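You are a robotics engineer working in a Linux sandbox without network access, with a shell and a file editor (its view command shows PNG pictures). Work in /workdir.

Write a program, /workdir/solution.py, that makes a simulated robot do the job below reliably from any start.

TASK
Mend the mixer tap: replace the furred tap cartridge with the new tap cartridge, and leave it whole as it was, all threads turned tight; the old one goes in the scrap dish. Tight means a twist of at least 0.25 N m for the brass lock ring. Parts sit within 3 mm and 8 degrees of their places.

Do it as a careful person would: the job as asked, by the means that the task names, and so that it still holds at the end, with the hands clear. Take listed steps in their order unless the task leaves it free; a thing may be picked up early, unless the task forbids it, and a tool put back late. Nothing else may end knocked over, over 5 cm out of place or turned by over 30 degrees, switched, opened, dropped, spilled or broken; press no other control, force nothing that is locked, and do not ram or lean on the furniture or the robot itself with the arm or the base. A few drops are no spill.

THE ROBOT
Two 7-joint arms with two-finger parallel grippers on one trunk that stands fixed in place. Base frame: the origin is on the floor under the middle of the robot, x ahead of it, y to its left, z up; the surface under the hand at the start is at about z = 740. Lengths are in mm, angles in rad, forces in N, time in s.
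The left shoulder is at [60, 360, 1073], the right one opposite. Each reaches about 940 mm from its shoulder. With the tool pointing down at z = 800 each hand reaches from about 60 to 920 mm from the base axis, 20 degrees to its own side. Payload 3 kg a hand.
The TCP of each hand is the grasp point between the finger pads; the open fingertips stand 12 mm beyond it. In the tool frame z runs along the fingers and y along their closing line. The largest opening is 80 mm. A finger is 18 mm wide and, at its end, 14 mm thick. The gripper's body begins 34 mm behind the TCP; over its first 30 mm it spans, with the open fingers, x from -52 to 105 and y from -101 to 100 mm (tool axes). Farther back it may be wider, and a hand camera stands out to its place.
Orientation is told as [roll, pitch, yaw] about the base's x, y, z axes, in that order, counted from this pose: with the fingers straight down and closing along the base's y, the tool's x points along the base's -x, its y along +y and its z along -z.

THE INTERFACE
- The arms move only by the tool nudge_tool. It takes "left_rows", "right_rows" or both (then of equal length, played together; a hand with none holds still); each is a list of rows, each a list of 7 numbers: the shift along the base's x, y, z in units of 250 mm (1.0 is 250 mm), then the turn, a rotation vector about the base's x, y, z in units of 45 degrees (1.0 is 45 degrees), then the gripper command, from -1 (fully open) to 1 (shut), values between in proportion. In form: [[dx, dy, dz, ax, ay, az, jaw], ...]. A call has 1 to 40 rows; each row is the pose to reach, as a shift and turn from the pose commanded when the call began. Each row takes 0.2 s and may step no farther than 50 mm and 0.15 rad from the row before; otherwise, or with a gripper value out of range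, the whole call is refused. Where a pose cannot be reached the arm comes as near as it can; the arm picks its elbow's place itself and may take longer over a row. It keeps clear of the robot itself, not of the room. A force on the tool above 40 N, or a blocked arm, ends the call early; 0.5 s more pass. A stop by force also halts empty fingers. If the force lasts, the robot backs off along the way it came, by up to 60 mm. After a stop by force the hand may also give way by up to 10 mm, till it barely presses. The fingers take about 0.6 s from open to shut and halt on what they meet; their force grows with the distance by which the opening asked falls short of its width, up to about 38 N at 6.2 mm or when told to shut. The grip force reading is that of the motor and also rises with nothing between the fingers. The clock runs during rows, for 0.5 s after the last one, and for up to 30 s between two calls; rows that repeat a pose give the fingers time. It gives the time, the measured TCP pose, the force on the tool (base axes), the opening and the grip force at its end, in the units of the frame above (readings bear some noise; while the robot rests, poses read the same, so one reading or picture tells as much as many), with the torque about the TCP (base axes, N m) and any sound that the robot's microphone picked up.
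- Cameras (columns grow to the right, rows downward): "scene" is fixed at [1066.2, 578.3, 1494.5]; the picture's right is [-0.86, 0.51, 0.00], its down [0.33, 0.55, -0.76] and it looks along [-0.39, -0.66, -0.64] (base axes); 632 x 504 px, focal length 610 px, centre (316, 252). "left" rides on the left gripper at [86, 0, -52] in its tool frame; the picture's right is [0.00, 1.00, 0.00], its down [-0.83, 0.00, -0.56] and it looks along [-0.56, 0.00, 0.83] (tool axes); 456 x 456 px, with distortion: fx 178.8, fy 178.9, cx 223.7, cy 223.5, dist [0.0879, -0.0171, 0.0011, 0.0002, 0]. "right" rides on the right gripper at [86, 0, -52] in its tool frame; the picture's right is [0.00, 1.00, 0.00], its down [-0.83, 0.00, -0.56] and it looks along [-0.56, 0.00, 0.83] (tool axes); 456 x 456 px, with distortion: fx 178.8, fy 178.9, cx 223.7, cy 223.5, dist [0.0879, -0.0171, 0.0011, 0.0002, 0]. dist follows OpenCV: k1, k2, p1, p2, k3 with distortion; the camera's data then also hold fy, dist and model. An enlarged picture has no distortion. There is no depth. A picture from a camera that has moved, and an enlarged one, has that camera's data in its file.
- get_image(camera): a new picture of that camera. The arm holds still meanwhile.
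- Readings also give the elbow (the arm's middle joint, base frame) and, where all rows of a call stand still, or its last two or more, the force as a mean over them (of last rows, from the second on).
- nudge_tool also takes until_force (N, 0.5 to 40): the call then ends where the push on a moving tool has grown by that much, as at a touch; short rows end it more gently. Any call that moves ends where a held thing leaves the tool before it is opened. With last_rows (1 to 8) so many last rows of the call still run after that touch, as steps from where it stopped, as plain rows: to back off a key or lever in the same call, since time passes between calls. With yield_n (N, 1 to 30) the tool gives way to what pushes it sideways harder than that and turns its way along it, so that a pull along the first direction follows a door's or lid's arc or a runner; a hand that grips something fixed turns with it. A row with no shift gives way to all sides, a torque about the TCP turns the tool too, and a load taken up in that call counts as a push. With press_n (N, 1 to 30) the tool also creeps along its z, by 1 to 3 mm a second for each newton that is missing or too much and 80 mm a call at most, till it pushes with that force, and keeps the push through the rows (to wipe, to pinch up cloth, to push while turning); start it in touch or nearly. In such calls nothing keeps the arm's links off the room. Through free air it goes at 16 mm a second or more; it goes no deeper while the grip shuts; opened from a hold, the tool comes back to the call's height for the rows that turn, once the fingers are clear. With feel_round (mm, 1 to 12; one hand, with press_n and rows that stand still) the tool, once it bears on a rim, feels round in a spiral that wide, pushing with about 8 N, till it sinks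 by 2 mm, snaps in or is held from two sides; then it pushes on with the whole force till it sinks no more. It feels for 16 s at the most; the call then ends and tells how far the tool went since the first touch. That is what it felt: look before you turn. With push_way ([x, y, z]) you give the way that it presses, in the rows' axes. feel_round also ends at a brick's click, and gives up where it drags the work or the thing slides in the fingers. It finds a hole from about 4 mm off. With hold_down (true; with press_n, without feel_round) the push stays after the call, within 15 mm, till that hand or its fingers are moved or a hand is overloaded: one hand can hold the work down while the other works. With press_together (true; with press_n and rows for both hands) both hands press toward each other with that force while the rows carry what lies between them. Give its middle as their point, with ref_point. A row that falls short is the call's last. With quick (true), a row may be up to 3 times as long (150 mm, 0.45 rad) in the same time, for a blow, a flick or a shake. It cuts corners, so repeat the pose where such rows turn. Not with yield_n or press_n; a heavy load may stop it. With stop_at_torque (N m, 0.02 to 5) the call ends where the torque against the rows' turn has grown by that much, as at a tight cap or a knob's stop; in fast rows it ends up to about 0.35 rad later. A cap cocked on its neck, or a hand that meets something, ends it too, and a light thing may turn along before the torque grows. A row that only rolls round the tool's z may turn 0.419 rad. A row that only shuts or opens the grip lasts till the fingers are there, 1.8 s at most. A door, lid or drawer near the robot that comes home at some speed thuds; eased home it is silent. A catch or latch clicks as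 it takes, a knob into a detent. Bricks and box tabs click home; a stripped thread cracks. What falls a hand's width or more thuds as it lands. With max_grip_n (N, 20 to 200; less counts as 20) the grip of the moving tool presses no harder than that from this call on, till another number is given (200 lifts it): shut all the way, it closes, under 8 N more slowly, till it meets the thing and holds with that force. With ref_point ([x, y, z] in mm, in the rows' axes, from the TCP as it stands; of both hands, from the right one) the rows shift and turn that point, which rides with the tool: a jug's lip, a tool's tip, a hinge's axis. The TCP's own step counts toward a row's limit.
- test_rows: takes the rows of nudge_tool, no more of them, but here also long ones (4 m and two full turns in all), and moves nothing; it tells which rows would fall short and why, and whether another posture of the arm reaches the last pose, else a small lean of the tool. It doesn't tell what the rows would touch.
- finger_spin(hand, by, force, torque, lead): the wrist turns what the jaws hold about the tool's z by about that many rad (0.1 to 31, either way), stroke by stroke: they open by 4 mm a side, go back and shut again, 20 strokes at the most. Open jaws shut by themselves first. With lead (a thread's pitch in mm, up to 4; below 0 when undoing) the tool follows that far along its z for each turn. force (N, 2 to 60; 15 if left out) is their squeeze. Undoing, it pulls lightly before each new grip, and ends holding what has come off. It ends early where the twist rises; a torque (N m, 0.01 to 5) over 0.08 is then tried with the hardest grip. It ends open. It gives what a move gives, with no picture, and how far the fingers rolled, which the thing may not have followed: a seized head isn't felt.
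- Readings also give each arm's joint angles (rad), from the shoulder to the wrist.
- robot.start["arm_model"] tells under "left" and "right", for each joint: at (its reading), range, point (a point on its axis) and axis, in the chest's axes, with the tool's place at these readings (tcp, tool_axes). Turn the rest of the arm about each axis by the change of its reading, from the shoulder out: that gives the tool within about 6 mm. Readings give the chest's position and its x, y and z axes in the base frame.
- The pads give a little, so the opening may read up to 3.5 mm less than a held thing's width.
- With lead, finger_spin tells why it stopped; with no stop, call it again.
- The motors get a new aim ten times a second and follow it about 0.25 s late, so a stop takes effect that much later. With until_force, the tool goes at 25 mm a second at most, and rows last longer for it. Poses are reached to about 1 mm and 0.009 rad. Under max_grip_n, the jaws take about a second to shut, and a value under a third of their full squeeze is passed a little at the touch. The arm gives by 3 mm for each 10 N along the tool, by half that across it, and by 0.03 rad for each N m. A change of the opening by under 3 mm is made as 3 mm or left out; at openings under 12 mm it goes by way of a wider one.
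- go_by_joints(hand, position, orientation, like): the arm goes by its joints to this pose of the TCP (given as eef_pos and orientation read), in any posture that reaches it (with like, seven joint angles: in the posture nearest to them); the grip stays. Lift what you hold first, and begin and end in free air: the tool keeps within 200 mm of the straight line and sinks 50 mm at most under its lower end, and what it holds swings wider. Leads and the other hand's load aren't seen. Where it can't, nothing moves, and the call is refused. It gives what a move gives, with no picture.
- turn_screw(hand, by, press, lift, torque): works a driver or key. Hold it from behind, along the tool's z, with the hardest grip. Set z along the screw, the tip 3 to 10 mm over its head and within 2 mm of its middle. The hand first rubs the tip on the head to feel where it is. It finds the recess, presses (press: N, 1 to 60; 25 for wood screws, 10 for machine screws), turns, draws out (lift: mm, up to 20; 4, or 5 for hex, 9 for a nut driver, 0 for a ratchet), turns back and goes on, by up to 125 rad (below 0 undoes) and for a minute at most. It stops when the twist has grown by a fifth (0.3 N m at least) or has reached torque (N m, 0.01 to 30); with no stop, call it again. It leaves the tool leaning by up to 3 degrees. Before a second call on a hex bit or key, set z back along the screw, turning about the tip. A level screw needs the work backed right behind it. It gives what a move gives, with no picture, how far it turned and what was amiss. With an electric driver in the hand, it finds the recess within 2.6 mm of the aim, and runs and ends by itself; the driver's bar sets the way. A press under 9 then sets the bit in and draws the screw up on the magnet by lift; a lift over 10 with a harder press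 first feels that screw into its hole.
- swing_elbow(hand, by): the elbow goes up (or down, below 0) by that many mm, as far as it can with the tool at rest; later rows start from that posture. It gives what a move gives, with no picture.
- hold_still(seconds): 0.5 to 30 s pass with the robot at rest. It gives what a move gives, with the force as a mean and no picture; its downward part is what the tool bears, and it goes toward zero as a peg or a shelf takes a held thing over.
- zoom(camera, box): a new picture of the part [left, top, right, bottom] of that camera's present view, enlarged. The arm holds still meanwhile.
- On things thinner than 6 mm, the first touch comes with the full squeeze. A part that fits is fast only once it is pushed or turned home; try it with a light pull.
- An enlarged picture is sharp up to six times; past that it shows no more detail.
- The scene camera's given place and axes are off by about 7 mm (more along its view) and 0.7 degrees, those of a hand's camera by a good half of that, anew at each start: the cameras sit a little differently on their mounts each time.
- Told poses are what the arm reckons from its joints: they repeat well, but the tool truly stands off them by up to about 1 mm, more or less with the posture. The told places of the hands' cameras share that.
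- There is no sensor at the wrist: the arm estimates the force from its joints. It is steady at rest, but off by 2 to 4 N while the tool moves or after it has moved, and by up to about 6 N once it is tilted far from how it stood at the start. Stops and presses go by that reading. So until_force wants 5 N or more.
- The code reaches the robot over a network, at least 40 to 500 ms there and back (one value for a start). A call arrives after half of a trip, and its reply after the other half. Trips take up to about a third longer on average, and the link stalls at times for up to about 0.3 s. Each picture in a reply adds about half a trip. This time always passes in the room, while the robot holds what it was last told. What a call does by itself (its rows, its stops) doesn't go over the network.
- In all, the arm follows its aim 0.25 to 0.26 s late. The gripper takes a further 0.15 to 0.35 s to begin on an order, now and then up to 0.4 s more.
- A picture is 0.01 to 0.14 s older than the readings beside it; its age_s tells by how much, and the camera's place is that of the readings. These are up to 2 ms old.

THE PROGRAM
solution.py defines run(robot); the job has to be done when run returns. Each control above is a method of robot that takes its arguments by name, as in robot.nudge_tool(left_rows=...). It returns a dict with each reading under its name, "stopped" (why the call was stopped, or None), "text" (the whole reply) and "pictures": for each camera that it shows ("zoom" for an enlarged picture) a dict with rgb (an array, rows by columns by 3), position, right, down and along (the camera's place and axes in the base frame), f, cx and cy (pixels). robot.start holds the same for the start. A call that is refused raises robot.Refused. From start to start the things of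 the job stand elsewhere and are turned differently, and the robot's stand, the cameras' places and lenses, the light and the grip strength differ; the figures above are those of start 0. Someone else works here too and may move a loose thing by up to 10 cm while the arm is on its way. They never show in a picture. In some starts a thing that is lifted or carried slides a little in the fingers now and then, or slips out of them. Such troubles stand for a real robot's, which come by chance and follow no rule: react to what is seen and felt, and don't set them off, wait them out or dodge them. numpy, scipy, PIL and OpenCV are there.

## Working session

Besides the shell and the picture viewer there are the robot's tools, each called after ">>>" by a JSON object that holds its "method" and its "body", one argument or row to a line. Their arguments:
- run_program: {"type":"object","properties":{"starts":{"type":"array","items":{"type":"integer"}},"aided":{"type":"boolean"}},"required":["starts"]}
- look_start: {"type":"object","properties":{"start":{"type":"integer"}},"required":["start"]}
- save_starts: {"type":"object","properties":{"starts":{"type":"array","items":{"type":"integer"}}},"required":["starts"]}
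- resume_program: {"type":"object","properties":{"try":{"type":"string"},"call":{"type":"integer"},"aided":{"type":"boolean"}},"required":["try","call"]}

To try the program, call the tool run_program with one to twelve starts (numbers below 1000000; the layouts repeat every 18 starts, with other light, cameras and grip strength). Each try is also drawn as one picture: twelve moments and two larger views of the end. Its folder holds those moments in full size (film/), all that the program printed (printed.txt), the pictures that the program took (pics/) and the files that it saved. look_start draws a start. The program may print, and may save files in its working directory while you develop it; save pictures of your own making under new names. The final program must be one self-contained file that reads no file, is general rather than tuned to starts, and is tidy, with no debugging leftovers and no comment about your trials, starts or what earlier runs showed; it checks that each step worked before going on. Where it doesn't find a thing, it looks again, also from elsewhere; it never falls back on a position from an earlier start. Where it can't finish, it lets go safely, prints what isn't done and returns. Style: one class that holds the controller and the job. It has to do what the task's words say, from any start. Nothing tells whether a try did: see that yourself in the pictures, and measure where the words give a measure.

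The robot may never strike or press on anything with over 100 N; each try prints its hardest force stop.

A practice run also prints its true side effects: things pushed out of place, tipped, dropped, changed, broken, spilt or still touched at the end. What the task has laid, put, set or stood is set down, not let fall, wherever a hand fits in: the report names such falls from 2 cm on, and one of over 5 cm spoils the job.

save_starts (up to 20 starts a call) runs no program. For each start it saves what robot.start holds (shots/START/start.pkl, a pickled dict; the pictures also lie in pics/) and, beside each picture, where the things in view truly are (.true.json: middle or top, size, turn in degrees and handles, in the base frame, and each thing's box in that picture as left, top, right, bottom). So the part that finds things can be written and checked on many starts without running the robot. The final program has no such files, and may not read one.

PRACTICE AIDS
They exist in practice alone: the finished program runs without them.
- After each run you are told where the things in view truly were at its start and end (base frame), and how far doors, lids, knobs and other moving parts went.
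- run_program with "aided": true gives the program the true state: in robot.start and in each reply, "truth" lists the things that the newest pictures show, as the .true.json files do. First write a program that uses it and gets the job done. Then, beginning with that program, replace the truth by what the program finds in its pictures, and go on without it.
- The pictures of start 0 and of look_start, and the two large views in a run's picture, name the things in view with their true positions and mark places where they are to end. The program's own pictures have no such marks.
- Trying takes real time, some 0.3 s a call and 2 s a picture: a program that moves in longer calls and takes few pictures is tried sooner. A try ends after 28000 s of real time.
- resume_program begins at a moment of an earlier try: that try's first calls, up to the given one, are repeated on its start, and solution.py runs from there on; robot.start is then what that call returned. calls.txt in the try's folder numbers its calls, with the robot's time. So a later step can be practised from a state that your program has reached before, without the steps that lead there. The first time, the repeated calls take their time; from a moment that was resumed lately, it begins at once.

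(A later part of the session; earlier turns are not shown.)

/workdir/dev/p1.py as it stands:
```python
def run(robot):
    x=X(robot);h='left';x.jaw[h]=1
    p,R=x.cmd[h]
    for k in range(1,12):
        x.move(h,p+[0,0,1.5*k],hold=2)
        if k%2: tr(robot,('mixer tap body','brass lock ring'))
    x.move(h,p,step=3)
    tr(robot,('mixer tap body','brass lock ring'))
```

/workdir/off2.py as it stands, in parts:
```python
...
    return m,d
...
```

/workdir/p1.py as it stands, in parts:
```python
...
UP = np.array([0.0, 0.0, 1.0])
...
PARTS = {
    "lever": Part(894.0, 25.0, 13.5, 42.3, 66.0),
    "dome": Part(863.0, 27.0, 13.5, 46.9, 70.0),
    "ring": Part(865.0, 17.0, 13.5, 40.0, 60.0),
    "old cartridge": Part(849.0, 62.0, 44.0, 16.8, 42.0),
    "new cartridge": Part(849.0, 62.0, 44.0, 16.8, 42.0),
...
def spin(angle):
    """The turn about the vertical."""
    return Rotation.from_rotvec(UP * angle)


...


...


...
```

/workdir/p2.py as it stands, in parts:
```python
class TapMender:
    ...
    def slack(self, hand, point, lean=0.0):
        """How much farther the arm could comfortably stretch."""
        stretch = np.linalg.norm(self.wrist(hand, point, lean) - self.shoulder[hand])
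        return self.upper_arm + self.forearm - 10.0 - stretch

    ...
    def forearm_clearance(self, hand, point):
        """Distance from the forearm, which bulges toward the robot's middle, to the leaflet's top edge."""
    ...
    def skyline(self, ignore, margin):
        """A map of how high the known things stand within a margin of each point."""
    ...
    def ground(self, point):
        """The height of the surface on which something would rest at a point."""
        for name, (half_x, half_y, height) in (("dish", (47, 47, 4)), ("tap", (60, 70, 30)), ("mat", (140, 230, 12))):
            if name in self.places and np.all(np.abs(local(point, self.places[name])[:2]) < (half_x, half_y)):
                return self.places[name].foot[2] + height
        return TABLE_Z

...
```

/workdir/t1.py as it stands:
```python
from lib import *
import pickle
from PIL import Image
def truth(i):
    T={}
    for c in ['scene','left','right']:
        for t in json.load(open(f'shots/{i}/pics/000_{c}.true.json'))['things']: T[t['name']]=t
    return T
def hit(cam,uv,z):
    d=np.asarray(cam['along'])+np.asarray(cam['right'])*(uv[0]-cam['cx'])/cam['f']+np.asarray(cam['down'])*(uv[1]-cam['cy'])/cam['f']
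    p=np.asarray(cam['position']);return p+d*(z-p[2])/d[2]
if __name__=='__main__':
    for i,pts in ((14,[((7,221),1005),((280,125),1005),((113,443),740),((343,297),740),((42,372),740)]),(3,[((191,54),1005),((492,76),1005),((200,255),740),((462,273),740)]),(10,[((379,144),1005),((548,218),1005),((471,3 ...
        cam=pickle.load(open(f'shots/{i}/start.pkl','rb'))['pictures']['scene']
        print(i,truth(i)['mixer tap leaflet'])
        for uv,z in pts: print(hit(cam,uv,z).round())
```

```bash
    def nudge(self, hand, shift=(0, 0, 0), turn=(0, 0, 0), pace=40.0, swing=0.14, rest=0, **options):
        """Shifts and turns the hand from its commanded pose; returns whether something stopped it."""
        shift, turn = np.asarray(shift, float), np.asarray(turn, float)
        count = int(np.clip(np.ceil(max(np.linalg.norm(shift) / pace, np.linalg.norm(turn) / swing)), 1, 40 - rest))
        step = np.r_[shift / 250.0, turn / (np.pi / 4)] / count
        jaw = 1.0 - self.opening[hand] / 40.0
        rows = [(step * min(row, count)).tolist() + [jaw] for row in range(1, count + rest + 1)]
        self.now = self.robot.nudge_tool(**{hand + "_rows": rows}, **options)
        stopped = self.now["stopped"] is not None
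        point, attitude = self.aim[hand]
        if not stopped:
            self.aim[hand] = (point + shift, Rotation.from_rotvec(turn) * attitude)
        elif "on the row's line" in self.now["text"] and shift.any() and not turn.any():
            self.aim[hand] = (point + unit(shift) * np.dot(self.tcp(hand) - point, unit(shift)), attitude)
        else:
            self.aim[hand] = (self.tcp(hand), self.turn(hand))
        return stopped

    def jaws(self, hand, opening):
        self.opening[hand] = opening
        self.nudge(hand)

    def is_at_aim(self, hand):
        """Whether the unloaded hand stands where it was sent; if not, its aim is reckoned anew from the readings."""
        point, attitude = self.aim[hand]
        if np.abs(point - self.tcp(hand)).max() < 1.6 and (attitude * self.turn(hand).inv()).magnitude() < 0.025:
            return True
        self.aim[hand] = (self.tcp(hand), self.turn(hand))
        return False

    def move(self, hand, point, turn):
        """Goes straight through free air to a pose."""
        for _ in range(3):
            start, attitude = self.aim[hand]
            if self.nudge(hand, point - start, (turn * attitude.inv()).as_rotvec()):
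                raise RuntimeError(f"the {hand} hand was stopped: {self.now['stopped']}")
            if self.is_at_aim(hand):
                return
        if np.linalg.norm(point - self.tcp(hand)) > 4.0:
            raise RuntimeError(f"the {hand} hand did not get to {np.round(point)}")

    def rise(self, hand, by, pace=25.0):
        """Goes straight up out of a contact into free air."""
        self.nudge(hand, UP * by, pace=pace)
        self.is_at_aim(hand)

    def go(self, hand, point, yaw):
        """As move, with the fingers as nearly straight down as the reach allows."""
        here, now = self.tcp(hand), self.yaw(hand)
        if abs(yaw - now) > 2.8:
            self.go(hand, (here + point) / 2, (now + yaw) / 2)
        self.move(hand, point, self.lean(hand, point) * spin(yaw))

    def gateway(self, hand, point):
        """The point higher than the leaflet, as near above the given one as an upright hand reaches."""
        gate = np.r_[point[:2], HIGH_Z]
        angle = self.bearing(hand, point)
        return gate + min(self.slack(hand, gate), 0.0) * np.array([np.cos(angle), np.sin(angle), 0.0])

    def travel(self, hand, point, yaw):
        """Goes up, across over everything on the table, and down to a pose."""
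        here = self.tcp(hand)
        if np.linalg.norm(point[:2] - here[:2]) > 25.0 or abs(yaw - self.yaw(hand)) > 0.3:
            was_high, ends_high = here[2] > HIGH_Z - 10, point[2] > HIGH_Z - 10
            if here[2] < CARRY_Z - 15:
                self.go(hand, np.r_[here[:2], CARRY_Z], self.yaw(hand))
            if was_high != ends_high:
                self.go(hand, self.gateway(hand, point if was_high else here), yaw if was_high else self.yaw(hand))
            if point[2] < CARRY_Z - 15:
                self.go(hand, np.r_[point[:2], CARRY_Z], yaw)
        self.go(hand, point, yaw)

    def withdraw(self, hand):
        """Takes the hand up and back to its own side, out of the other's way."""
        rest = self.shoulder[hand] * [1, 1.3, 0] + [400.0, 0.0, HIGH_Z + 30.0]
        if np.linalg.norm(self.tcp(hand) - rest) > 20:
            self.travel(hand, rest, 0.0)

    def take_turn(self, hand):
        """Clears the table for one hand."""
        self.withdraw(HANDS[hand == "left"])
        return hand

    def lower(self, hand, height, expected=None):
        """Lowers the hand to a height or to a touch; an early touch is tried again. Returns whether it touched."""
        expected = height if expected is None else expected
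        for attempt in range(4):
            before = self.tcp(hand)[2]
            if not self.nudge(hand, UP * (height - self.aim[hand][0][2]), pace=3.0, until_force=6.0):
                return False
            if self.tcp(hand)[2] < expected + 1.5 or (attempt and before - self.tcp(hand)[2] < 1.5):
                break
        return True

    def roll(self, hand, angle, lead=0.0, swing=0.4, **options):
        """Turns the hand about its own axis, following a thread of the given pitch."""
        axis = self.aim[hand][1].apply(UP)
        return self.nudge(hand, axis * lead * angle / (2 * np.pi), axis * angle, swing=swing, **options)

    # ------------------------------------------------------------------ looking

    def picture(self, hand, point=None, radius=0.0):
        """A picture from a hand's camera, enlarged to a radius round a point if one is given."""
        lens = self.lens[hand]
        size = len(lens["rgb"])
        middle, half = np.array([size, size]) // 2, size // 2
        if point is not None:
            eye, axes = self.mount[hand]
            x, y, depth = (local(point, Place(self.tcp(hand), self.turn(hand))) - eye) @ axes - self.mount_error[hand][:3]
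            ray = np.array([x, y]) / max(depth, 1.0)
            bend = 1 + lens["dist"][0] * min(ray @ ray, 3) + lens["dist"][1] * min(ray @ ray, 3) ** 2
            half = int(np.clip(radius * lens["f"] * bend / max(depth, 1.0), size / 12, half))
            middle = np.clip([lens["cx"], lens["cy"]] + lens["f"] * bend * ray, half, size - half).astype(int)
        return self.robot.zoom(camera=hand, box=np.r_[middle - half, middle + half].tolist())["pictures"]["zoom"]

    def look(self, hand, point=None, radius=0.0):
        return view_of(self.picture(hand, point, radius), self.mount_error[hand])

    def rests(self, name, middle):
        """The places that a thing may have if it rests with its middle over a point."""
        looks = LOOKS[name]
        ground = {"mat": TABLE_Z, "tray": TABLE_Z, "tap": MAT_Z}.get(name) or self.ground(middle)
        if name == "dish":
            ground = min(ground, MAT_Z)
        foot = np.r_[middle[:2], ground]
        yaws = np.arange(-looks.period / 2, looks.period / 2 + 1e-6, 12.0 / looks.radius)
        places = [Place(foot, spin(yaw)) for yaw in yaws]
        if "cartridge" in name:
            for yaw, roll in product(np.arange(-np.pi, np.pi, 0.3), (-0.7, 0.0, 0.7)):
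                turn = Rotation.from_euler("zyz", [roll, np.pi / 2, yaw])
                places.append(Place(foot + UP * 12.4 - turn.apply(UP * 22.0), turn))
        return places

    def recognise(self, hand, name, middle, reach):
        """Looks closely for a thing within a reach of a point; returns its place or None."""
        looks = LOOKS[name]
        view = self.look(hand, np.r_[middle[:2], self.ground(middle) + looks.height], 1.2 * looks.radius + reach)
        score, place = match(view, [(SHAPES[name], 0)], self.rests(name, middle), reach, looks.period > 0)
        self.note('recognise', hand, name, score, place, view)
        return place if score > looks.score else None

    def spot(self, hand, name):
        """Looks for a thing from where the hand is, by its colour first; returns its place or None."""
        looks, view = LOOKS[name], self.look(hand)
        middles = [on_level(view, pixel, MAT_Z + looks.height) for pixel, _ in patches(view, looks.colour)]
        for middle in [middle for middle in middles if self.may_lie_at(name, middle)][:4]:
            place = self.recognise(hand, name, middle, 15.0 + 0.3 * looks.radius)
            if place is not None:
                return place
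        return None

    def may_lie_at(self, name, point):
        """Whether a point is on the part of the table where a thing is worth looking for."""
        if name in ("mat", "tray"):
            return np.all(np.abs(point[:2] - [700, 0]) < [350, 750])
        x, y, _ = local(point, self.places["mat"])
        return -165 < x < 300 and abs(y) < 520

    def lookouts(self, hand):
        """Points from which the hand's camera oversees the table."""
        side = np.sign(self.shoulder[hand][1])
        return [np.array([x, side * y, HIGH_Z + 20]) for x, y in ((560, 0), (560, 220), (690, 130), (520, -170), (690, 330))]

    def search(self, hand, name):
        """Finds a thing, from here or else from one lookout after another, and notes its place."""
        self.places.pop(name, None)
        for lookout in [None] + self.lookouts(hand):
            if lookout is not None:
                self.travel(hand, lookout, 0.0)
            place = self.spot(hand, name)
            if place is not None:
                self.places[name] = place
                return place
        raise RuntimeError(f"the {name} is nowhere to be seen")

    def survey(self, hand):
        """Notes the places of the things on the table, seen from over the rear edge of the mat."""
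        self.travel(hand, self.places["mat"].foot * [1, 1, 0] + [-160, 0, HIGH_Z + 20], 0.0)
        guesses = [Place(self.places["mat"].foot - [165, 0, 0], spin(yaw)) for yaw in np.arange(-0.3, 0.31, 0.05)]
        view = self.look(hand)
        score, leaflet = match(view, [(SHAPES["leaflet"], 0)], guesses, 110.0)
        self.note('leaflet', hand, 'leaflet', score, leaflet, view)
        self.places["leaflet"] = leaflet
        for name in ("mat", "dish", "new cartridge"):
            self.search(hand, name)
        self.withdraw(hand)
        tray = self.spot(hand, "tray")
        if tray is not None:
            self.places["tray"] = tray

    def on_axis(self, height):
        return np.r_[self.places["tap"].foot[:2], height]

    def calibrate(self, hand):
        """Works out how a hand's camera truly sits, from views of the lever's dots from two sides and two heights."""
        about = -2.6 * np.sign(self.shoulder[hand][1])
        for _ in range(3):
            self.over_block(hand, DOT_Z + 130, 0.0)
            top = self.on_axis(DOT_Z)
            lean = self.lean(hand, top + UP * 130)
            pictures = []
            for distance, yaw in ((130, 0.0), (130, about), (42, about), (42, 0.0)):
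                if abs(yaw - self.yaw(hand)) > 1:
                    self.roll(hand, yaw - self.yaw(hand))
                else:
                    self.move(hand, top + lean.apply(UP) * distance, lean * spin(yaw))
                pictures.append(self.picture(hand, top, 36.0))
            dots = [lever_dots(view_of(picture), DOT_Z) for picture in pictures]
            if all(pair is not None for pair in dots):
                misfit, error, place = fit_mount(pictures, dots, top)
                self.note('calibrate', hand, 'tap', misfit, place, error)
                if misfit < 3.0:
                    self.mount_error[hand], self.places["tap"] = error, place
                    return
        raise RuntimeError(f"the {hand} camera could not be set by the lever's dots")

    def over_block(self, hand, height, yaw):
        """Goes over the tap, wherever it stands by now, and fixes its place by the block."""
        for _ in range(4):
            before = self.places["tap"]
            point = self.on_axis(height)
            self.travel(hand, point, yaw)
            view = self.look(hand, before.foot + UP * 30, 120.0)
            score, place = match(view, [(SHAPES["tap"], 0)], [before], 25.0)
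            self.note('block', hand, 'tap', score, place, view)
            if score < LOOKS["tap"].score:
                place = self.search(hand, "tap")
            turned = wrap(yaw_of(place.turn * before.turn.inv()), np.pi)
            self.places["tap"] = Place(place.foot, spin(turned) * before.turn)
            if np.linalg.norm(self.tcp(hand) - self.on_axis(height)) < 15.0:
                return
        raise RuntimeError("the tap does not stay in its place")

    def stack(self, names):
        """The model of the tap's top with these parts on it."""
        return [(SHAPES["seat"], 0.0)] + [(SHAPES[name], PARTS[name].seat - MAT_Z) for name in names]

    def over_tap(self, hand, yaw):
        """Goes over the tap and fixes its axis by the rims at its top; returns the close view."""
        self.over_block(hand, CARRY_Z, yaw)
        top = max([875.0] + [PARTS[name].seat + min(PARTS[name].height, 35) for name in self.fitted])
        view = self.look(hand, self.on_axis(top - 5), 40.0)
        score, place = match(view, self.stack(self.fitted), [self.places["tap"]], 4.0, free_yaw=False)
        self.note('top', hand, 'tap', score, place, view)
        if score > 0.1:
            self.places["tap"] = place
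        return view

    def height_over_seat(self, hand, name):
        """How far above its seat the topmost part is seen on the tap, or None if it isn't there."""
        below = [other for other in self.fitted if other != name]
        self.over_block(hand, CARRY_Z, self.usable_yaw(hand, self.on_axis(0), yaw_of(self.places["tap"].turn)))
        view = self.look(hand, self.on_axis(PARTS[name].seat + min(PARTS[name].height, 35)), 45.0)
        fits = []
        for lift in [None] + list(np.arange(-1.5, 30, 1.5)):
            model = self.stack(below) + ([] if lift is None else [(SHAPES[name], PARTS[name].seat - MAT_Z + lift)])
            fits.append((settle(view, edge_maps(view, 1.5), model, self.places["tap"], 1.0, False)[0], lift))
        self.note('height', hand, name, max(fit[0] for fit in fits), fits, view)
        return max(fits, key=lambda fit: fit[0])[1]

    def shift_in_hand(self, hand, name, yaw):
        """How a held part has moved in the fingers: along the hand's x, along its axis, and its tilt."""
        frame = Place(self.tcp(hand), self.turn(hand) * Rotation.from_euler("x", np.pi / 2))
        view = self.look(hand, self.tcp(hand) - UP * (15 if "cartridge" in name else 3), 40.0)
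        view = view._replace(eye=local(view.eye, frame), axes=frame.turn.inv().as_matrix() @ view.axes)
        upright = Rotation.from_euler("x", -np.pi / 2)
        gripped = Place(upright.apply(-UP * PARTS[name].hold), upright * spin(yaw))
        score, place = match(view, [(SHAPES[name], 0)], [gripped], 12.0)
        x, z, _ = place.foot + place.turn.apply(UP * PARTS[name].hold)
        self.note('hand', hand, name, score, (x, z, yaw_of(place.turn * gripped.turn.inv()), place), view)

    # ------------------------------------------------------------------ handling

    def holds(self, hand, name):
        widths = [PARTS[name].width] + ([7.5] if "cartridge" in name else [])
        return self.opening[hand] == 0 and min(abs(self.width(hand) - width) for width in widths) < 2.5

    def check_hold(self, hand, name):
        if not self.holds(hand, name):
            raise RuntimeError(f"the {name} is not in the grip (width {self.width(hand)})")

    def grip(self, hand, name):
        self.jaws(hand, 0.0)
        self.check_hold(hand, name)

    def let_go(self, hand, name):
        self.jaws(hand, PARTS[name].opening)
        self.held[hand] = None

    def close_in(self, hand, name, point, turn):
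        """Brings the open fingers down round a part and grips it."""
        self.move(hand, point + UP * 22, turn)
        if self.lower(hand, point[2]) and self.tcp(hand)[2] > point[2] + 3:
            raise RuntimeError(f"the fingers met something at the {name}")
        self.grip(hand, name)

    def set_down(self, hand, name, place, yaw):
        point = place.foot + UP * PARTS[name].hold
        self.travel(hand, point + UP * 30, yaw)
        self.check_hold(hand, name)
        self.shift_in_hand(hand, name, 0.0)
        if not self.lower(hand, point[2] - 6, point[2]):
            raise RuntimeError(f"the {name} found no ground")
        self.places[name] = Place(np.r_[self.tcp(hand)[:2], place.foot[2]], place.turn)
        self.let_go(hand, name)
        self.rise(hand, 50)

    def park(self, hand, name):
        place = self.free_place(hand, name)
        self.set_down(hand, name, place, self.usable_yaw(hand, place.foot, yaw_of(place.turn)))

    def grip_yaw(self, hand, name, place):
        """The yaw at which the hand best fits round a part that stands at a place."""
        part, own = PARTS[name], yaw_of(place.turn)
        point = place.foot + UP * part.hold
        offsets = [0.0, 0.25, -0.25, 0.5, -0.5] + ([] if name == "lever" else [0.8, -0.8, 1.2, -1.2, np.pi / 2])
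        for margin in (10.0, 4.0):
            skyline = self.skyline(name, margin)
            for offset in offsets:
                yaws = [self.usable_yaw(hand, point, own + offset + half) for half in (0, np.pi)]
                yaws = [yaw for yaw in yaws if yaw is not None and hand_fits(skyline, point, spin(yaw), part.opening)]
                if yaws:
                    return min(yaws, key=abs)
        raise RuntimeError(f"there is no room for the hand at the {name}")

    def fetch(self, hand, name):
        """Picks a part up from the table; returns the hand's yaw relative to the part's."""
        part = PARTS[name]
        self.opening[hand] = part.opening
        for _ in range(5):
            place = self.places[name]
            yaw = self.grip_yaw(hand, name, place)
            self.travel(hand, place.foot + UP * (part.height + 45), yaw)
            seen = self.recognise(hand, name, place.foot, 12.0) or self.search(hand, name)
            self.places[name] = seen = seen if LOOKS[name].period else Place(seen.foot, place.turn)
            if (np.linalg.norm(seen.foot[:2] - self.tcp(hand)[:2]) < 8.0
                    and abs(wrap(self.grip_yaw(hand, name, seen) - yaw)) < 0.3):
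                break
        else:
            raise RuntimeError(f"the {name} does not stay in its place")
        self.close_in(hand, name, seen.foot + UP * part.hold, spin(self.grip_yaw(hand, name, seen)))
        self.held[hand] = name
        del self.places[name]
        offset = self.yaw(hand) - yaw_of(seen.turn)
        self.rise(hand, 40, pace=15.0)
        self.check_hold(hand, name)
        self.shift_in_hand(hand, name, -offset)
        return offset

    # ------------------------------------------------------------------ taking the tap apart

    def reach_for(self, hand, name, yaw):
        """Grips a part that sits on the tap."""
        part = PARTS[name]
        self.opening[hand] = part.opening
        self.over_tap(hand, yaw)
        point = self.on_axis(part.seat + part.hold)
        self.close_in(hand, name, point, self.lean(hand, point + UP * 45) * spin(yaw))

    def lift_off(self, hand, name):
        """Pulls a gripped part up and off the tap."""
        part = PARTS[name]
        self.nudge(hand, UP * 12, pace=1.5, rest=2)
        if self.now[hand + "_ft_force"][2] < -12:
            self.nudge(hand, UP * -12, pace=1.5)
            raise RuntimeError(f"the tap rises with the {name}")
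        clear = 885.0 if "cartridge" in name else 917.0
        self.nudge(hand, UP * (clear + part.hold - self.aim[hand][0][2]), pace=5.0)
        self.check_hold(hand, name)
        self.fitted.remove(name)
        self.held[hand] = name

    def pull_off(self, hand, name):
        self.reach_for(hand, name, self.usable_yaw(hand, self.on_axis(0), yaw_of(self.places["tap"].turn)))
        self.lift_off(hand, name)

    def unscrew_ring(self, hand):
        part = PARTS["ring"]
        low, high = self.yaw_range(hand, self.on_axis(0))
        stroke, turned = min(high - low, 4.8), 0.0
        self.reach_for(hand, "ring", low)
        while turned < 40.0:
            self.roll(hand, 0.6, THREAD_PITCH, swing=0.1)
            self.roll(hand, stroke - 0.6, THREAD_PITCH, swing=0.3)
            turned += stroke
            if turned > 15.0:
                before = self.tcp(hand)[2]
                if not self.nudge(hand, UP * 5, pace=1.0, until_force=6.0):
                    return self.lift_off(hand, "ring")
                self.nudge(hand, UP * (before - self.tcp(hand)[2]))
            self.jaws(hand, 54.0)
            self.roll(hand, -stroke)
            risen = THREAD_PITCH * min(turned / (2 * np.pi), 3.0)
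            self.move(hand, self.on_axis(part.seat + part.hold + risen), spin(low))
            self.grip(hand, "ring")
        raise RuntimeError("the lock ring does not come off")

    def scrap(self, hand):
        """Stands the held old cartridge in the dish."""
        name = "old cartridge"
        part = PARTS[name]
        for _ in range(3):
            self.travel(hand, np.r_[self.places["dish"].foot[:2], CARRY_Z], 0.0)
            dish = self.recognise(hand, "dish", self.places["dish"].foot, 20.0) or self.search(hand, "dish")
            self.places["dish"] = dish
            if np.linalg.norm(dish.foot[:2] - self.tcp(hand)[:2]) < 25.0:
                break
        foot, skyline = dish.foot + UP * 4, self.skyline("dish", 10.0)
        for yaw in (0.0, 0.8, -0.8, np.pi / 2, -np.pi / 2):
            if hand_fits(skyline, foot + UP * part.hold, spin(yaw), part.opening):
                return self.set_down(hand, name, Place(foot, spin(yaw)), yaw)
        raise RuntimeError("there is no room for the hand at the dish")

    # ------------------------------------------------------------------ building it up

    def bring(self, hand, name, yaw, height, offset=0.0):
        """Carries a held part over the tap and lines its foot up with the axis at a height."""
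        self.over_tap(hand, yaw)
        self.check_hold(hand, name)
        self.shift_in_hand(hand, name, -offset)
        lean = self.lean(hand, self.on_axis(height + PARTS[name].hold))
        self.move(hand, self.on_axis(height) + lean.apply(UP) * PARTS[name].hold, lean * spin(yaw))

    def seat(self, hand, height):
        """Lowers a held part to its rest; where it bears on a rim, feels for the way in."""
        self.lower(hand, height - 4, height)
        if self.tcp(hand)[2] > height + 4.0:
            self.nudge(hand, rest=2, press_n=10.0, feel_round=3.0)

    def press_home(self, hand, name):
        """Presses on a part's top with the fingertips, and feels whether it then stands at its proper height."""
        part = PARTS[name]
        top = part.seat + part.height + 12.0
        self.opening[hand] = 23.0 if name == "dome" else 0.0
        self.go(hand, self.on_axis(top + 14), self.yaw(hand))
        self.nudge(hand, UP * -45, pace=4.0, until_force=32.0)
        height = self.tcp(hand)[2] - top
        print(name, "pressed", round(height, 1), "snap" in self.now["text"], end=" | ")
        self.rise(hand, 45)
        if abs(height) > 2.0:
            raise RuntimeError(f"the {name} stands {height:.1f} mm off its seat")

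    def fit_cartridge(self, hand):
        name = "new cartridge"
        part = PARTS[name]
        offset = self.fetch(hand, name)
        yaw = self.usable_yaw(hand, self.on_axis(0), yaw_of(self.places["tap"].turn) + offset, np.pi)
        self.bring(hand, name, yaw, 887.0, offset)
        self.seat(hand, 866 + part.hold)
        if self.tcp(hand)[2] > 860 + part.hold:
            self.nudge(hand, self.on_axis(860 + part.hold) - self.aim[hand][0], pace=2.0, until_force=12.0)
        self.seat(hand, part.seat + part.hold)
        self.let_go(hand, name)
        self.fitted.append(name)
        self.rise(hand, 45)
        self.height_over_seat(hand, name)

    def screw_ring_on(self, hand):
        part = PARTS["ring"]
        self.fetch(hand, "ring")
        low, high = self.yaw_range(hand, self.on_axis(0))
        stroke, turned = min(high - low, 4.8), 0.0
        self.bring(hand, "ring", high, 917.0)
        self.seat(hand, part.seat + part.hold + 3 * THREAD_PITCH)
        self.held[hand] = None
        self.fitted.append("ring")
        while turned < 40.0:
            start = self.yaw(hand)
            stopped = self.roll(hand, -stroke, THREAD_PITCH, swing=0.25 if turned < 12 else 0.12, stop_at_torque=0.35)
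            turned += start - self.yaw(hand)
            for _ in range(8 if stopped else 0):
                if self.now[hand + "_torque"][2] > 0.6:
                    break
                self.roll(hand, -0.08, THREAD_PITCH, rest=2)
            twist = self.now[hand + "_torque"][2]
            self.jaws(hand, 54.0)
            self.nudge(hand, rest=2)
            twist -= self.now[hand + "_torque"][2]
            if stopped: print("turned", round(turned, 2), "twist", round(twist, 2), end=" | ")
            if twist > 0.36:
                self.rise(hand, 60)
                self.height_over_seat(hand, "ring")
                return
            self.roll(hand, high - self.yaw(hand))
            risen = THREAD_PITCH * max(3.0 - turned / (2 * np.pi), 0.0)
            self.move(hand, self.on_axis(part.seat + part.hold + risen), spin(high))
            self.grip(hand, "ring")
        raise RuntimeError("the lock ring does not get tight")

    def press_on(self, hand, name):
        part = PARTS[name]
        offset = self.fetch(hand, name)
        yaw = self.usable_yaw(hand, self.on_axis(0), yaw_of(self.places["tap"].turn) + (offset if name == "lever" else 0.0))
        self.bring(hand, name, yaw, 917.0, offset)
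        self.seat(hand, part.seat + part.hold + 1)
        self.let_go(hand, name)
        self.fitted.append(name)
        self.rise(hand, 40)
        self.press_home(hand, name)
        self.height_over_seat(hand, name)

    # ------------------------------------------------------------------ the job

    def mend(self):
        hand = self.take_turn("right")
        self.travel(hand, self.lookouts(hand)[0], 0.0)
        self.search(hand, "mat")
        self.search(hand, "tap")
        self.calibrate(hand)
        self.survey(hand)
        self.calibrate(self.take_turn("left"))
        main = self.take_turn("left" if self.slack("left", self.on_axis(932.0)) >= 0 else "right")
        for name in ("lever", "dome"):
            self.pull_off(main, name)
            self.park(main, name)
        self.unscrew_ring(main)
        self.park(main, "ring")
        self.pull_off(self.take_turn("left"), "old cartridge")
        self.scrap("left")
        self.fit_cartridge(self.take_turn("right"))
        self.screw_ring_on(self.take_turn(main))
        self.press_on(main, "dome")
        self.press_on(main, "lever")
        self.withdraw(main)
EOF
python3 - <<'EOF'
s=open('/workdir/p1.py').read()
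s=s.replace('''def local(points, place):''','''def unit(vector):
    return vector / np.linalg.norm(vector)


def local(points, place):''')
s=s.replace('''def is_inside(shape, points):''','''def corners(box, place):
    return place.foot + place.turn.apply(list(product(box[0:2], box[2:4], box[4:6])))


def cells(points):
    """The cells of a height map over which points lie."""
    index = np.round((points[..., :2] - MAP_CORNER) / MAP_STEP)
    return np.clip(index, 0, np.subtract(MAP_CELLS, 1)).astype(np.int32)


def heights_at(skyline, points):
    index = cells(points)
    return skyline[index[..., 0], index[..., 1]]


def hand_fits(skyline, point, turn, opening):
    """Whether fingers, gripper body and wrist stay above a height map in this pose."""
    fingers = [(x, side * (opening / 2 + y), 12.0) for x, side, y in product((-9, 9), (-1, 1), (0, 14))]
    points = point + (turn * TOOL_DOWN).apply(fingers + HAND_BODY)
    return bool(np.all(points[:, 2] > heights_at(skyline, points)))


def is_inside(shape, points):''')
s=s.replace('''EDGE_DIRECTIONS = 16
''','''# Points on the gripper's body and on the wrist, in the tool's frame.
HAND_BODY = (list(product(np.linspace(-32, 32, 5), np.linspace(-101, 101, 15), [-31.0]))
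             + list(product(np.linspace(-52, 105, 12), (-24, -8, 8, 24), [-31.0]))
             + list(product((-60, 0, 60), (-60, 0, 60), (-130, -180, -230))))
MAP_CORNER, MAP_STEP, MAP_CELLS = np.array([200.0, -800.0]), 2.0, (500, 800)
EDGE_DIRECTIONS = 16
''')
s+='''

def fit_mount(pictures, dots, top):
    """The camera error and the tap's place that best explain the lever's dots in several pictures, and the misfit."""
    def misfits(values):
        error, middle, yaw = values[:6], values[6:9], values[9]
        points = middle + np.outer([-0.5, 0.5], spin(yaw).apply([0, DOT_GAP, 0]))
        rows = []
        for picture, seen in zip(pictures, dots):
            view = view_of(picture, error)
            red, blue = (pixels(view, points) - seen) * np.linalg.norm(middle - view.eye) / view.f
            rows += [(red + blue) / 0.3, (blue - red) / 0.05]
        return np.r_[np.ravel(rows), error / [4, 4, 6, 0.007, 0.007, 0.007], (middle[2] - DOT_Z) / 0.7]

    red, blue = (on_level(view_of(pictures[0]), dot, DOT_Z) for dot in dots[0])
    yaw = np.arctan2(red[0] - blue[0], blue[1] - red[1])
    fit = least_squares(misfits, np.r_[np.zeros(6), top, yaw], x_scale="jac")
    return np.sqrt(np.mean(fit.fun ** 2)), fit.x[:6], Place(np.r_[fit.x[6:8], MAT_Z], spin(fit.x[9]))
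'''
open('/workdir/p1.py','w').write(s)
EOF
cat > dev.py <<'EOF'


import json, traceback, pickle
NAMES={'lever':'tap lever','dome':'chrome dome','ring':'brass lock ring','old cartridge':'furred tap cartridge','new cartridge':'new tap cartridge','dish':'scrap dish','tap':'mixer tap body','leaflet':'mixer tap leaflet','tray':'ironing tray'}
class Proxy:
    def __init__(s,r):
        s.r=r;s.start=r.start;s.Refused=r.Refused;s.n=0;s.log=open('log.txt','w');s.truth={};s.fresh={};s.take(r.start);s.meta=[];s.last=r.start
    def take(s,rep):
        t=rep.get('truth')
        if isinstance(t,dict): t=t['things']
        if t is not None and rep.get('pictures'): s.fresh={x['name']:x for x in t}
        for x in t or []: s.truth[x['name']]=x
        return t
    def __getattr__(s,name):
        def f(**kw):
            rep=getattr(s.r,name)(**kw);s.n+=1;t=s.take(rep)
            st='/'.join(fr.name for fr in traceback.extract_stack()[:-1] if fr.name not in('run','mend','<module>','nudge','picture','look','attempt') and 'solution' in fr.filename)
            if name=='nudge_tool':
                s.last=rep
                h='left' if 'left_rows' in kw else 'right';r=np.array(kw[h+'_rows'][-1])
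                ex=[t[:170] for t in rep['text'].split('\n') if not t.startswith(('left_','right_','chest','time','right joints','left joints'))]
                print(s.n,rep['time'],st,h[0],len(kw[h+'_rows']),(r[:3]*250).round(1).tolist(),round(r[5]*np.pi/4,2),{k:v for k,v in kw.items() if 'rows' not in k} or '','->',rep[h+'_eef_pos'],rep[h+'_orientation'],'F',rep[h+'_ft_force'],'Tz',rep[h+'_torque'][2],'w',rep[h+'_gripper_width'],'g',rep[h+'_grip_force'],'el',rep[h+'_elbow'][2],ex or '',file=s.log,flush=True)
                for e in ex:
                    if 'leant' in e or 'thud' in e or 'crack' in e or 'left the' in e or 'knock' in e: print('!!',s.n,st,e[:70],end=' | ')
            else:
                print(s.n,st,name,kw,file=s.log,flush=True)
                if name in('zoom','get_image'):
                    s.meta.append(dict(n=s.n,st=st,kw=kw,tag=None,now={k:v for k,v in s.last.items() if k.startswith(('left_','right_'))},truth=t))
                    if t: print('      ',[(x['name'][:7],x.get('centre',x.get('top')),x.get('yaw'),x.get('tilt')) for x in t if x['name'] in NAMES.values()],file=s.log,flush=True)
            return rep
        return f
def true_place(t,name):
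    c=np.array(t['centre'],float);c[2]=t['foot_top_z'][0];y=np.radians(t['yaw']-90)
    c-=spin(y).apply([{'lever':26.5,'tap':27.4,'leaflet':-96.5}.get(name,0),0,0])
    return c,y+(np.pi/2 if name=='tray' else 0)
class Dev(TapMender):
    def note(s,kind,hand,name,score,res,view):
        r=s.robot;t=r.fresh.get(NAMES.get(name)) or r.truth.get(NAMES.get(name));old='' if NAMES.get(name) in r.fresh else ' (old truth)'
        m=r.meta[-1];m['tag']=kind+' '+name;m['fix']=s.mount_error[hand].tolist();m['score']=float(score);m['fitted']=list(s.fitted)
        line=f'{r.n} NOTE {kind} {name} {score:.2f} ';bad=False
        if kind=='height':
            best=max(res,key=lambda f:f[0]);line+=f'lift {best[1]} none {res[0][0]:.2f} '+' '.join(f'{f[0]*100:.0f}' for f in res[1:])
            if t: line+=f" true {t['foot_top_z'][0]-PARTS[name].seat}{old}"
            bad=best[1] is None or best[1]>1.6
        elif kind=='hand':
            line+=f'x {res[0]:.1f} z {res[1]:.1f} tilt {np.degrees(res[2]):.1f}'
            if t:
                c,y=true_place(t,name);d=s.turn(hand).inv().apply(c+UP*PARTS[name].hold-s.tcp(hand));line+=f" true {d.round(1)} tilt {t['tilt']}{old}"
                bad=abs(d[0])>2 or abs(d[2])>2.5 or t['tilt']>3
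            bad=bad or abs(res[0])>1.5 or abs(res[1])>2.5
        else:
            m['place']=[res.foot.tolist(),res.turn.as_rotvec().tolist()]
            line+=f'{res.foot.round(1)} yaw {np.degrees(yaw_of(res.turn)):.1f} up {res.turn.apply(UP)[2]:.1f}'
            if t:
                c,y=true_place(t,name);e=(res.foot-c)[:2];ey=np.degrees(wrap(yaw_of(res.turn)-y,2*np.pi if name=='lever' else np.pi/2 if name=='dish' else np.pi)) if name not in('dome','ring') else 0
                line+=f' err {e.round(1)} {ey:.1f}{old}';bad=abs(e).max()>(2.2 if kind in('top','calibrate') else 10) or abs(ey)>6
            if kind=='calibrate': line+=f' fix {view[:3].round(1)}'
        print(line,file=r.log,flush=True)
        if bad: print(line[:150],end=' | ')
def run(robot):
    r=Proxy(robot);m=Dev(r)
    try: m.mend()
    except Exception as e:
        print('FAIL',repr(e),r.n);traceback.print_exc(file=r.log);r.log.flush();r.get_image(camera='scene')
    json.dump(r.meta,open('meta.json','w'))
    print('time',m.now['time'],'calls',r.n)
EOF
cat > mk.sh <<'EOF'
#!/bin/bash
cat p1.py p2.py dev.py > solution.py && python3 -m py_compile solution.py && python3 -m pyflakes solution.py 2>/dev/null; true
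EOF
chmod +x mk.sh; ./mk.sh
cat > off2.py <<'EOF'
"offline planner harness"
import pickle,sys,time
exec(open('p1.py').read()+open('p2.py').read()+open('dev.py').read())
from t1 import truth
class Fake:
    def __init__(s,i): s.start=pickle.load(open(f'shots/{i}/start.pkl','rb'))
def setup(i):
    m=TapMender(Fake(i));T=truth(i);d=np.array(T['chrome dome']['centre'][:2])
    m.places={'mat':Place(np.r_[d+[35,0],740],spin(0)),'tap':Place(np.r_[d,752],spin(0)),'dish':Place(np.r_[d+[-35,165],752],spin(0)),'tray':Place(np.r_[d+[-90,-465],740],spin(0))}
    for n in('leaflet','new cartridge'):
        c,y=true_place(T[NAMES[n]],n);m.places[n]=Place(c,spin(y))
    return m,d
if __name__=='__main__':
  for i in range(18):
    m,d=setup(i);t=time.time();main='left' if m.slack('left',m.on_axis(932.))>=0 else 'right';out=[]
    for n in('lever','dome','ring'):
        try: p=m.places[n]=m.free_place(main,n);out.append((n,(p.foot-np.r_[d,0]).round().astype(int).tolist(),round(yaw_of(p.turn),1),round(m.forearm_clearance(main,p.foot+UP*13.5)),round(m.grip_yaw(main,n,p),1)))
        except RuntimeError as e: out.append(str(e))
    p=m.places['new cartridge']
    try: y=m.grip_yaw('right','new cartridge',p);out.append(('cart',round(y,2),round(wrap(y-yaw_of(p.turn),np.pi),2)))
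    except RuntimeError as e: out.append(str(e))
    print(i,main[0],str(out).replace('np.float64',''),round(time.time()-t,1))
EOF
python3 off2.py
```

```text
0 l [('lever', [-18, 408, 740], (0.0), 90, (0.0)), ('dome', [-90, 420, 740], (0.0), 84, (0.0)), ('ring', [6, 276, 740], (-1.6), 68, (-1.6)), ('cart', (2.49), (0.8))] 1.1
1 l [('lever', [-6, 420, 740], (0.0), 93, (0.0)), ('dome', [6, 276, 740], (-1.6), 73, (-1.6)), ('ring', [-66, 420, 740], (0.0), 85, (0.0)), ('cart', (0.7), (-0.5))] 0.6
2 l [('lever', [102, 132, 752], (-1.6), 150, (-1.6)), ('dome', [-6, 276, 740], (-1.6), 125, (-1.6)), ('ring', [102, 192, 752], (-1.6), 159, (-1.6)), ('cart', (0.52), (0.0))] 1.0
3 l [('lever', [6, 300, 740], (0.0), 93, (0.0)), ('dome', [-54, 360, 740], (0.0), 101, (0.0)), ('ring', [30, 360, 740], (1.6), 124, (1.6)), ('cart', (-0.75), (0.0))] 1.0
4 l [('lever', [30, 276, 740], (1.6), 104, (1.6)), ('dome', [-42, 324, 740], (0.0), 91, (0.0)), ('ring', [102, 324, 740], (0.0), 90, (0.0)), ('cart', (1.59), (0.0))] 0.8
5 l [('lever', [102, 120, 752], (-1.6), 121, (-1.6)), ('dome', [102, 192, 752], (1.6), 132, (1.6)), ('ring', [-6, 276, 740], (-1.6), 112, (-1.6)), ('cart', (0.77), (0.0))] 1.1
6 l [('lever', [-6, 384, 740], (0.0), 92, (0.0)), ('dome', [-78, 408, 740], (0.0), 90, (0.0)), ('ring', [6, 324, 740], (1.6), 79, (1.6)), ('cart', (-0.94), (0.0))] 0.7
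7 l [('lever', [102, 192, 752], (0.0), 86, (0.0)), ('dome', [-6, 276, 740], (-1.6), 96, (-1.6)), ('ring', [78, 276, 740], (1.6), 98, (1.6)), ('cart', (0.82), (0.0))] 0.9
8 l [('lever', [102, 132, 752], (-1.6), 122, (-1.6)), ('dome', [-6, 276, 740], (-1.6), 120, (-1.6)), ('ring', [102, 192, 752], (-1.6), 138, (-1.6)), ('cart', (1.73), (-1.2))] 0.8
9 l [('lever', [30, 276, 740], (1.6), 101, (1.6)), ('dome', [-42, 324, 740], (0.0), 90, (0.0)), ('ring', [102, 324, 740], (0.0), 90, (0.0)), ('cart', (1.36), (0.8))] 0.9
10 l [('lever', [-6, 300, 740], (0.0), 90, (0.0)), ('dome', [114, 348, 740], (0.0), 92, (0.0)), ('ring', [-6, 360, 740], (1.6), 113, (1.6)), ('cart', (0.91), (0.0))] 0.7
11 l [('lever', [102, 120, 752], (-1.6), 117, (-1.6)), ('dome', [102, 192, 752], (1.6), 128, (1.6)), ('ring', [-6, 276, 740], (-1.6), 110, (-1.6)), ('cart', (-1.26), (0.0))] 1.0
12 r [('lever', [6, -168, 752], (0.0), 68, (0.0)), ('dome', [6, -300, 740], (-1.6), 81, (-1.6)), 'there is no free place for the ring', ('cart', (0.3), (-0.5))] 0.7
13 l [('lever', [102, 120, 752], (-1.6), 102, (-1.6)), ('dome', [102, 192, 752], (-1.6), 122, (-1.6)), ('ring', [-6, 276, 740], (-1.6), 113, (-1.6)), ('cart', (2.86), (0.8))] 0.8
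14 l [('lever', [-6, 300, 740], (0.0), 101, (0.0)), ('dome', [-78, 336, 740], (0.0), 95, (0.0)), ('ring', [114, 336, 740], (0.0), 115, (0.0)), ('cart', (3.23), (0.0))] 1.0
15 l [('lever', [102, 120, 752], (-1.6), 138, (-1.6)), ('dome', [102, 192, 752], (-1.6), 152, (-1.6)), ('ring', [-6, 276, 740], (-1.6), 121, (-1.6)), ('cart', (2.34), (0.0))] 0.9
16 l [('lever', [102, 120, 752], (-1.6), 121, (-1.6)), ('dome', [102, 192, 752], (1.6), 131, (1.6)), ('ring', [-6, 276, 740], (-1.6), 113, (-1.6)), ('cart', (-1.32), (0.5))] 0.8
17 l [('lever', [-6, 312, 740], (0.0), 91, (0.0)), ('dome', [-78, 348, 740], (0.0), 89, (0.0)), ('ring', [6, 372, 740], (1.6), 113, (1.6)), ('cart', (-0.33), (0.0))] 0.6
```

```bash
cd /workdir && cat > t6.py <<'EOF'
from off2 import *
m,d=setup(12);name='ring';part=PARTS[name];hand='right'
near,wide=m.skyline(name,10.),m.skyline(name,16.)
print('    ',''.join(f'{y:5d}' for y in range(-420,-100,12)))
for x in range(-150,150,12):
    row=''
    for y in range(-420,-100,12):
        foot=np.r_[d+[x,y],0];foot[2]=m.ground(foot);p=foot+UP*13.5
        sole=np.array(list(product((-21,0,21),(-21,0,21),[0])))
        ok=np.all(heights_at(wide,foot+sole)<=foot[2]+1) and all(m.ground(foot+spin(t).apply([27,0,0]))==foot[2] for t in np.arange(8)*np.pi/4)
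        f=[hand_fits(near,p,spin(y),60) for y in (0,np.pi/2,-np.pi/2)]
        row+=f'{m.forearm_clearance(hand,p):4.0f}'+('r' if m.slack(hand,p)<5 else ' ' if any(f) else 'h') if ok else '    .'
    print(f'{x:4d}',row)
EOF
python3 t6.py
```

```text
      -420 -408 -396 -384 -372 -360 -348 -336 -324 -312 -300 -288 -276 -264 -252 -240 -228 -216 -204 -192 -180 -168 -156 -144 -132 -120 -108
-150     .    .    .    .    .    .    .    .    .  45h  36   26h  18h  10h   8h   9h  10h  11h    .    .    .    .    .    .    .    .    .
-138     .    .    .    .    .    .    .    .    .  47h  38h  29h  20h  12h    .    .    .    .    .    .    .    .    .    .    .    .    .
-126     .    .    .    .    .    .    .    .    .  51h  42h  35h  27h    .    .    .    .    .    .    .    .    .    .    .    .    .    .
-114     .    .    .    .    .    .    .    .    .  54h  46h  38h    .    .    .    .    .    .    .    .    .    .    .    .    .    .    .
-102     .    .    .    .    .    .    .    .    .  59h  51h  44h    .    .    .    .    .    .    .    .    .    .    .    .    .    .    .
 -90     .    .    .    .    .    .    .    .    .  63h  56h  50h    .    .    .    .    .    .    .    .    .    .    .    .    .    .    .
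 -78     .    .    .    .    .    .    .    .    .  67h  61h  55h    .    .    .    .    .    .    .    .    .    .    .    .    .    .    .
 -66     .    .    .    .    .    .    .    .    .  71h  66h  60h    .    .    .    .    .    .    .    .    .    .  47h  46h  45h  44h    .
 -54     .    .    .    .    .    .    .    .    .  75h  70h  65h  60h    .    .    .    .    .    .    .    .  54h  53h  52h  50h  49h    .
 -42     .    .    .    .    .    .    .    .    .  79h  73h  69h  65h    .    .    .    .    .    .    .  60h  58h  57h  56h  54h  53h    .
 -30     .    .    .    .    .    .    .    .    .  82h  77   72   68h    .    .    .    .    .    .  65h  64h  63h  62   60   59   57     .
 -18     .    .    .    .    .    .    .    .    .  84h  79   75   71h    .    .    .    .    .    .  68h  66h  65h  64   62   61   59     .
  -6     .    .    .    .    .    .    .    .    .  86h  81   77   73h    .    .    .    .    .    .  70h  69h  67h  66   64   63   61     .
   6     .    .    .    .    .    .    .    .    .  86h  81   77   74h    .    .    .    .    .    .  71h  69h  68   66   65   63   61     .
  18     .    .    .    .    .    .    .    .    .  85h  81   77   74h    .    .    .    .    .    .  70h  69h  67   65   63   61   59     .
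  30     .    .    .    .    .    .    .    .    .  83h  79   75   72     .    .    .    .    .    .  69h  67   65   63   61   59   56     .
  42     .    .    .    .    .    .    .    .    .  80h  75   72   68     .    .    .    .    .    .  64   62   60   58   56   53   50     .
  54     .    .    .    .    .    .    .    .    .  74h  70   66   63     .    .    .    .    .    .  57   55   52   49   46   42r  38r    .
  66     .    .    .    .    .    .    .    .    .  66h  61   57   53     .    .    .    .    .    .  45r  42r  38r  34r  28r  21r  14r    .
  78     .    .    .    .    .    .    .    .    .  52r  47r  42r  37r    .    .    .    .    .    .  19r  19r  18r  17r  16r  15r  15r    .
  90     .    .    .    .    .    .    .    .    .  45r  38r  32r  26r    .    .    .    .    .    .  19r  19r  19r  19r  19r  18r  17r  16r
 102   99r  94r  88r  81r  75r  69r  62r  56r  50r  44r  39r  33r  27r    .    .    .    .    .    .  19r  19r  19r  19r  19r  19r  19r  19r
 114   99r  93r  87r  81r  75r  69r  62r  56r  50r  44r  39r  33r  28r    .    .    .    .    .    .  20r  20r  20r  20r  20r  20r  20r  20r
 126   98r  92r  87r  81r  75r  69r  63r  56r  50r  45r  39r  33r  28r    .    .    .    .    .    .  22r  22r  21r  21r  20r  20r  20r  21r
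 138   97r  92r  86r  80r  75r  69r  63r  57r  51r  45r  39r  34r  28r    .    .    .    .    .    .  25r  24r  23r  22r  22r  21r  21r  21r
```

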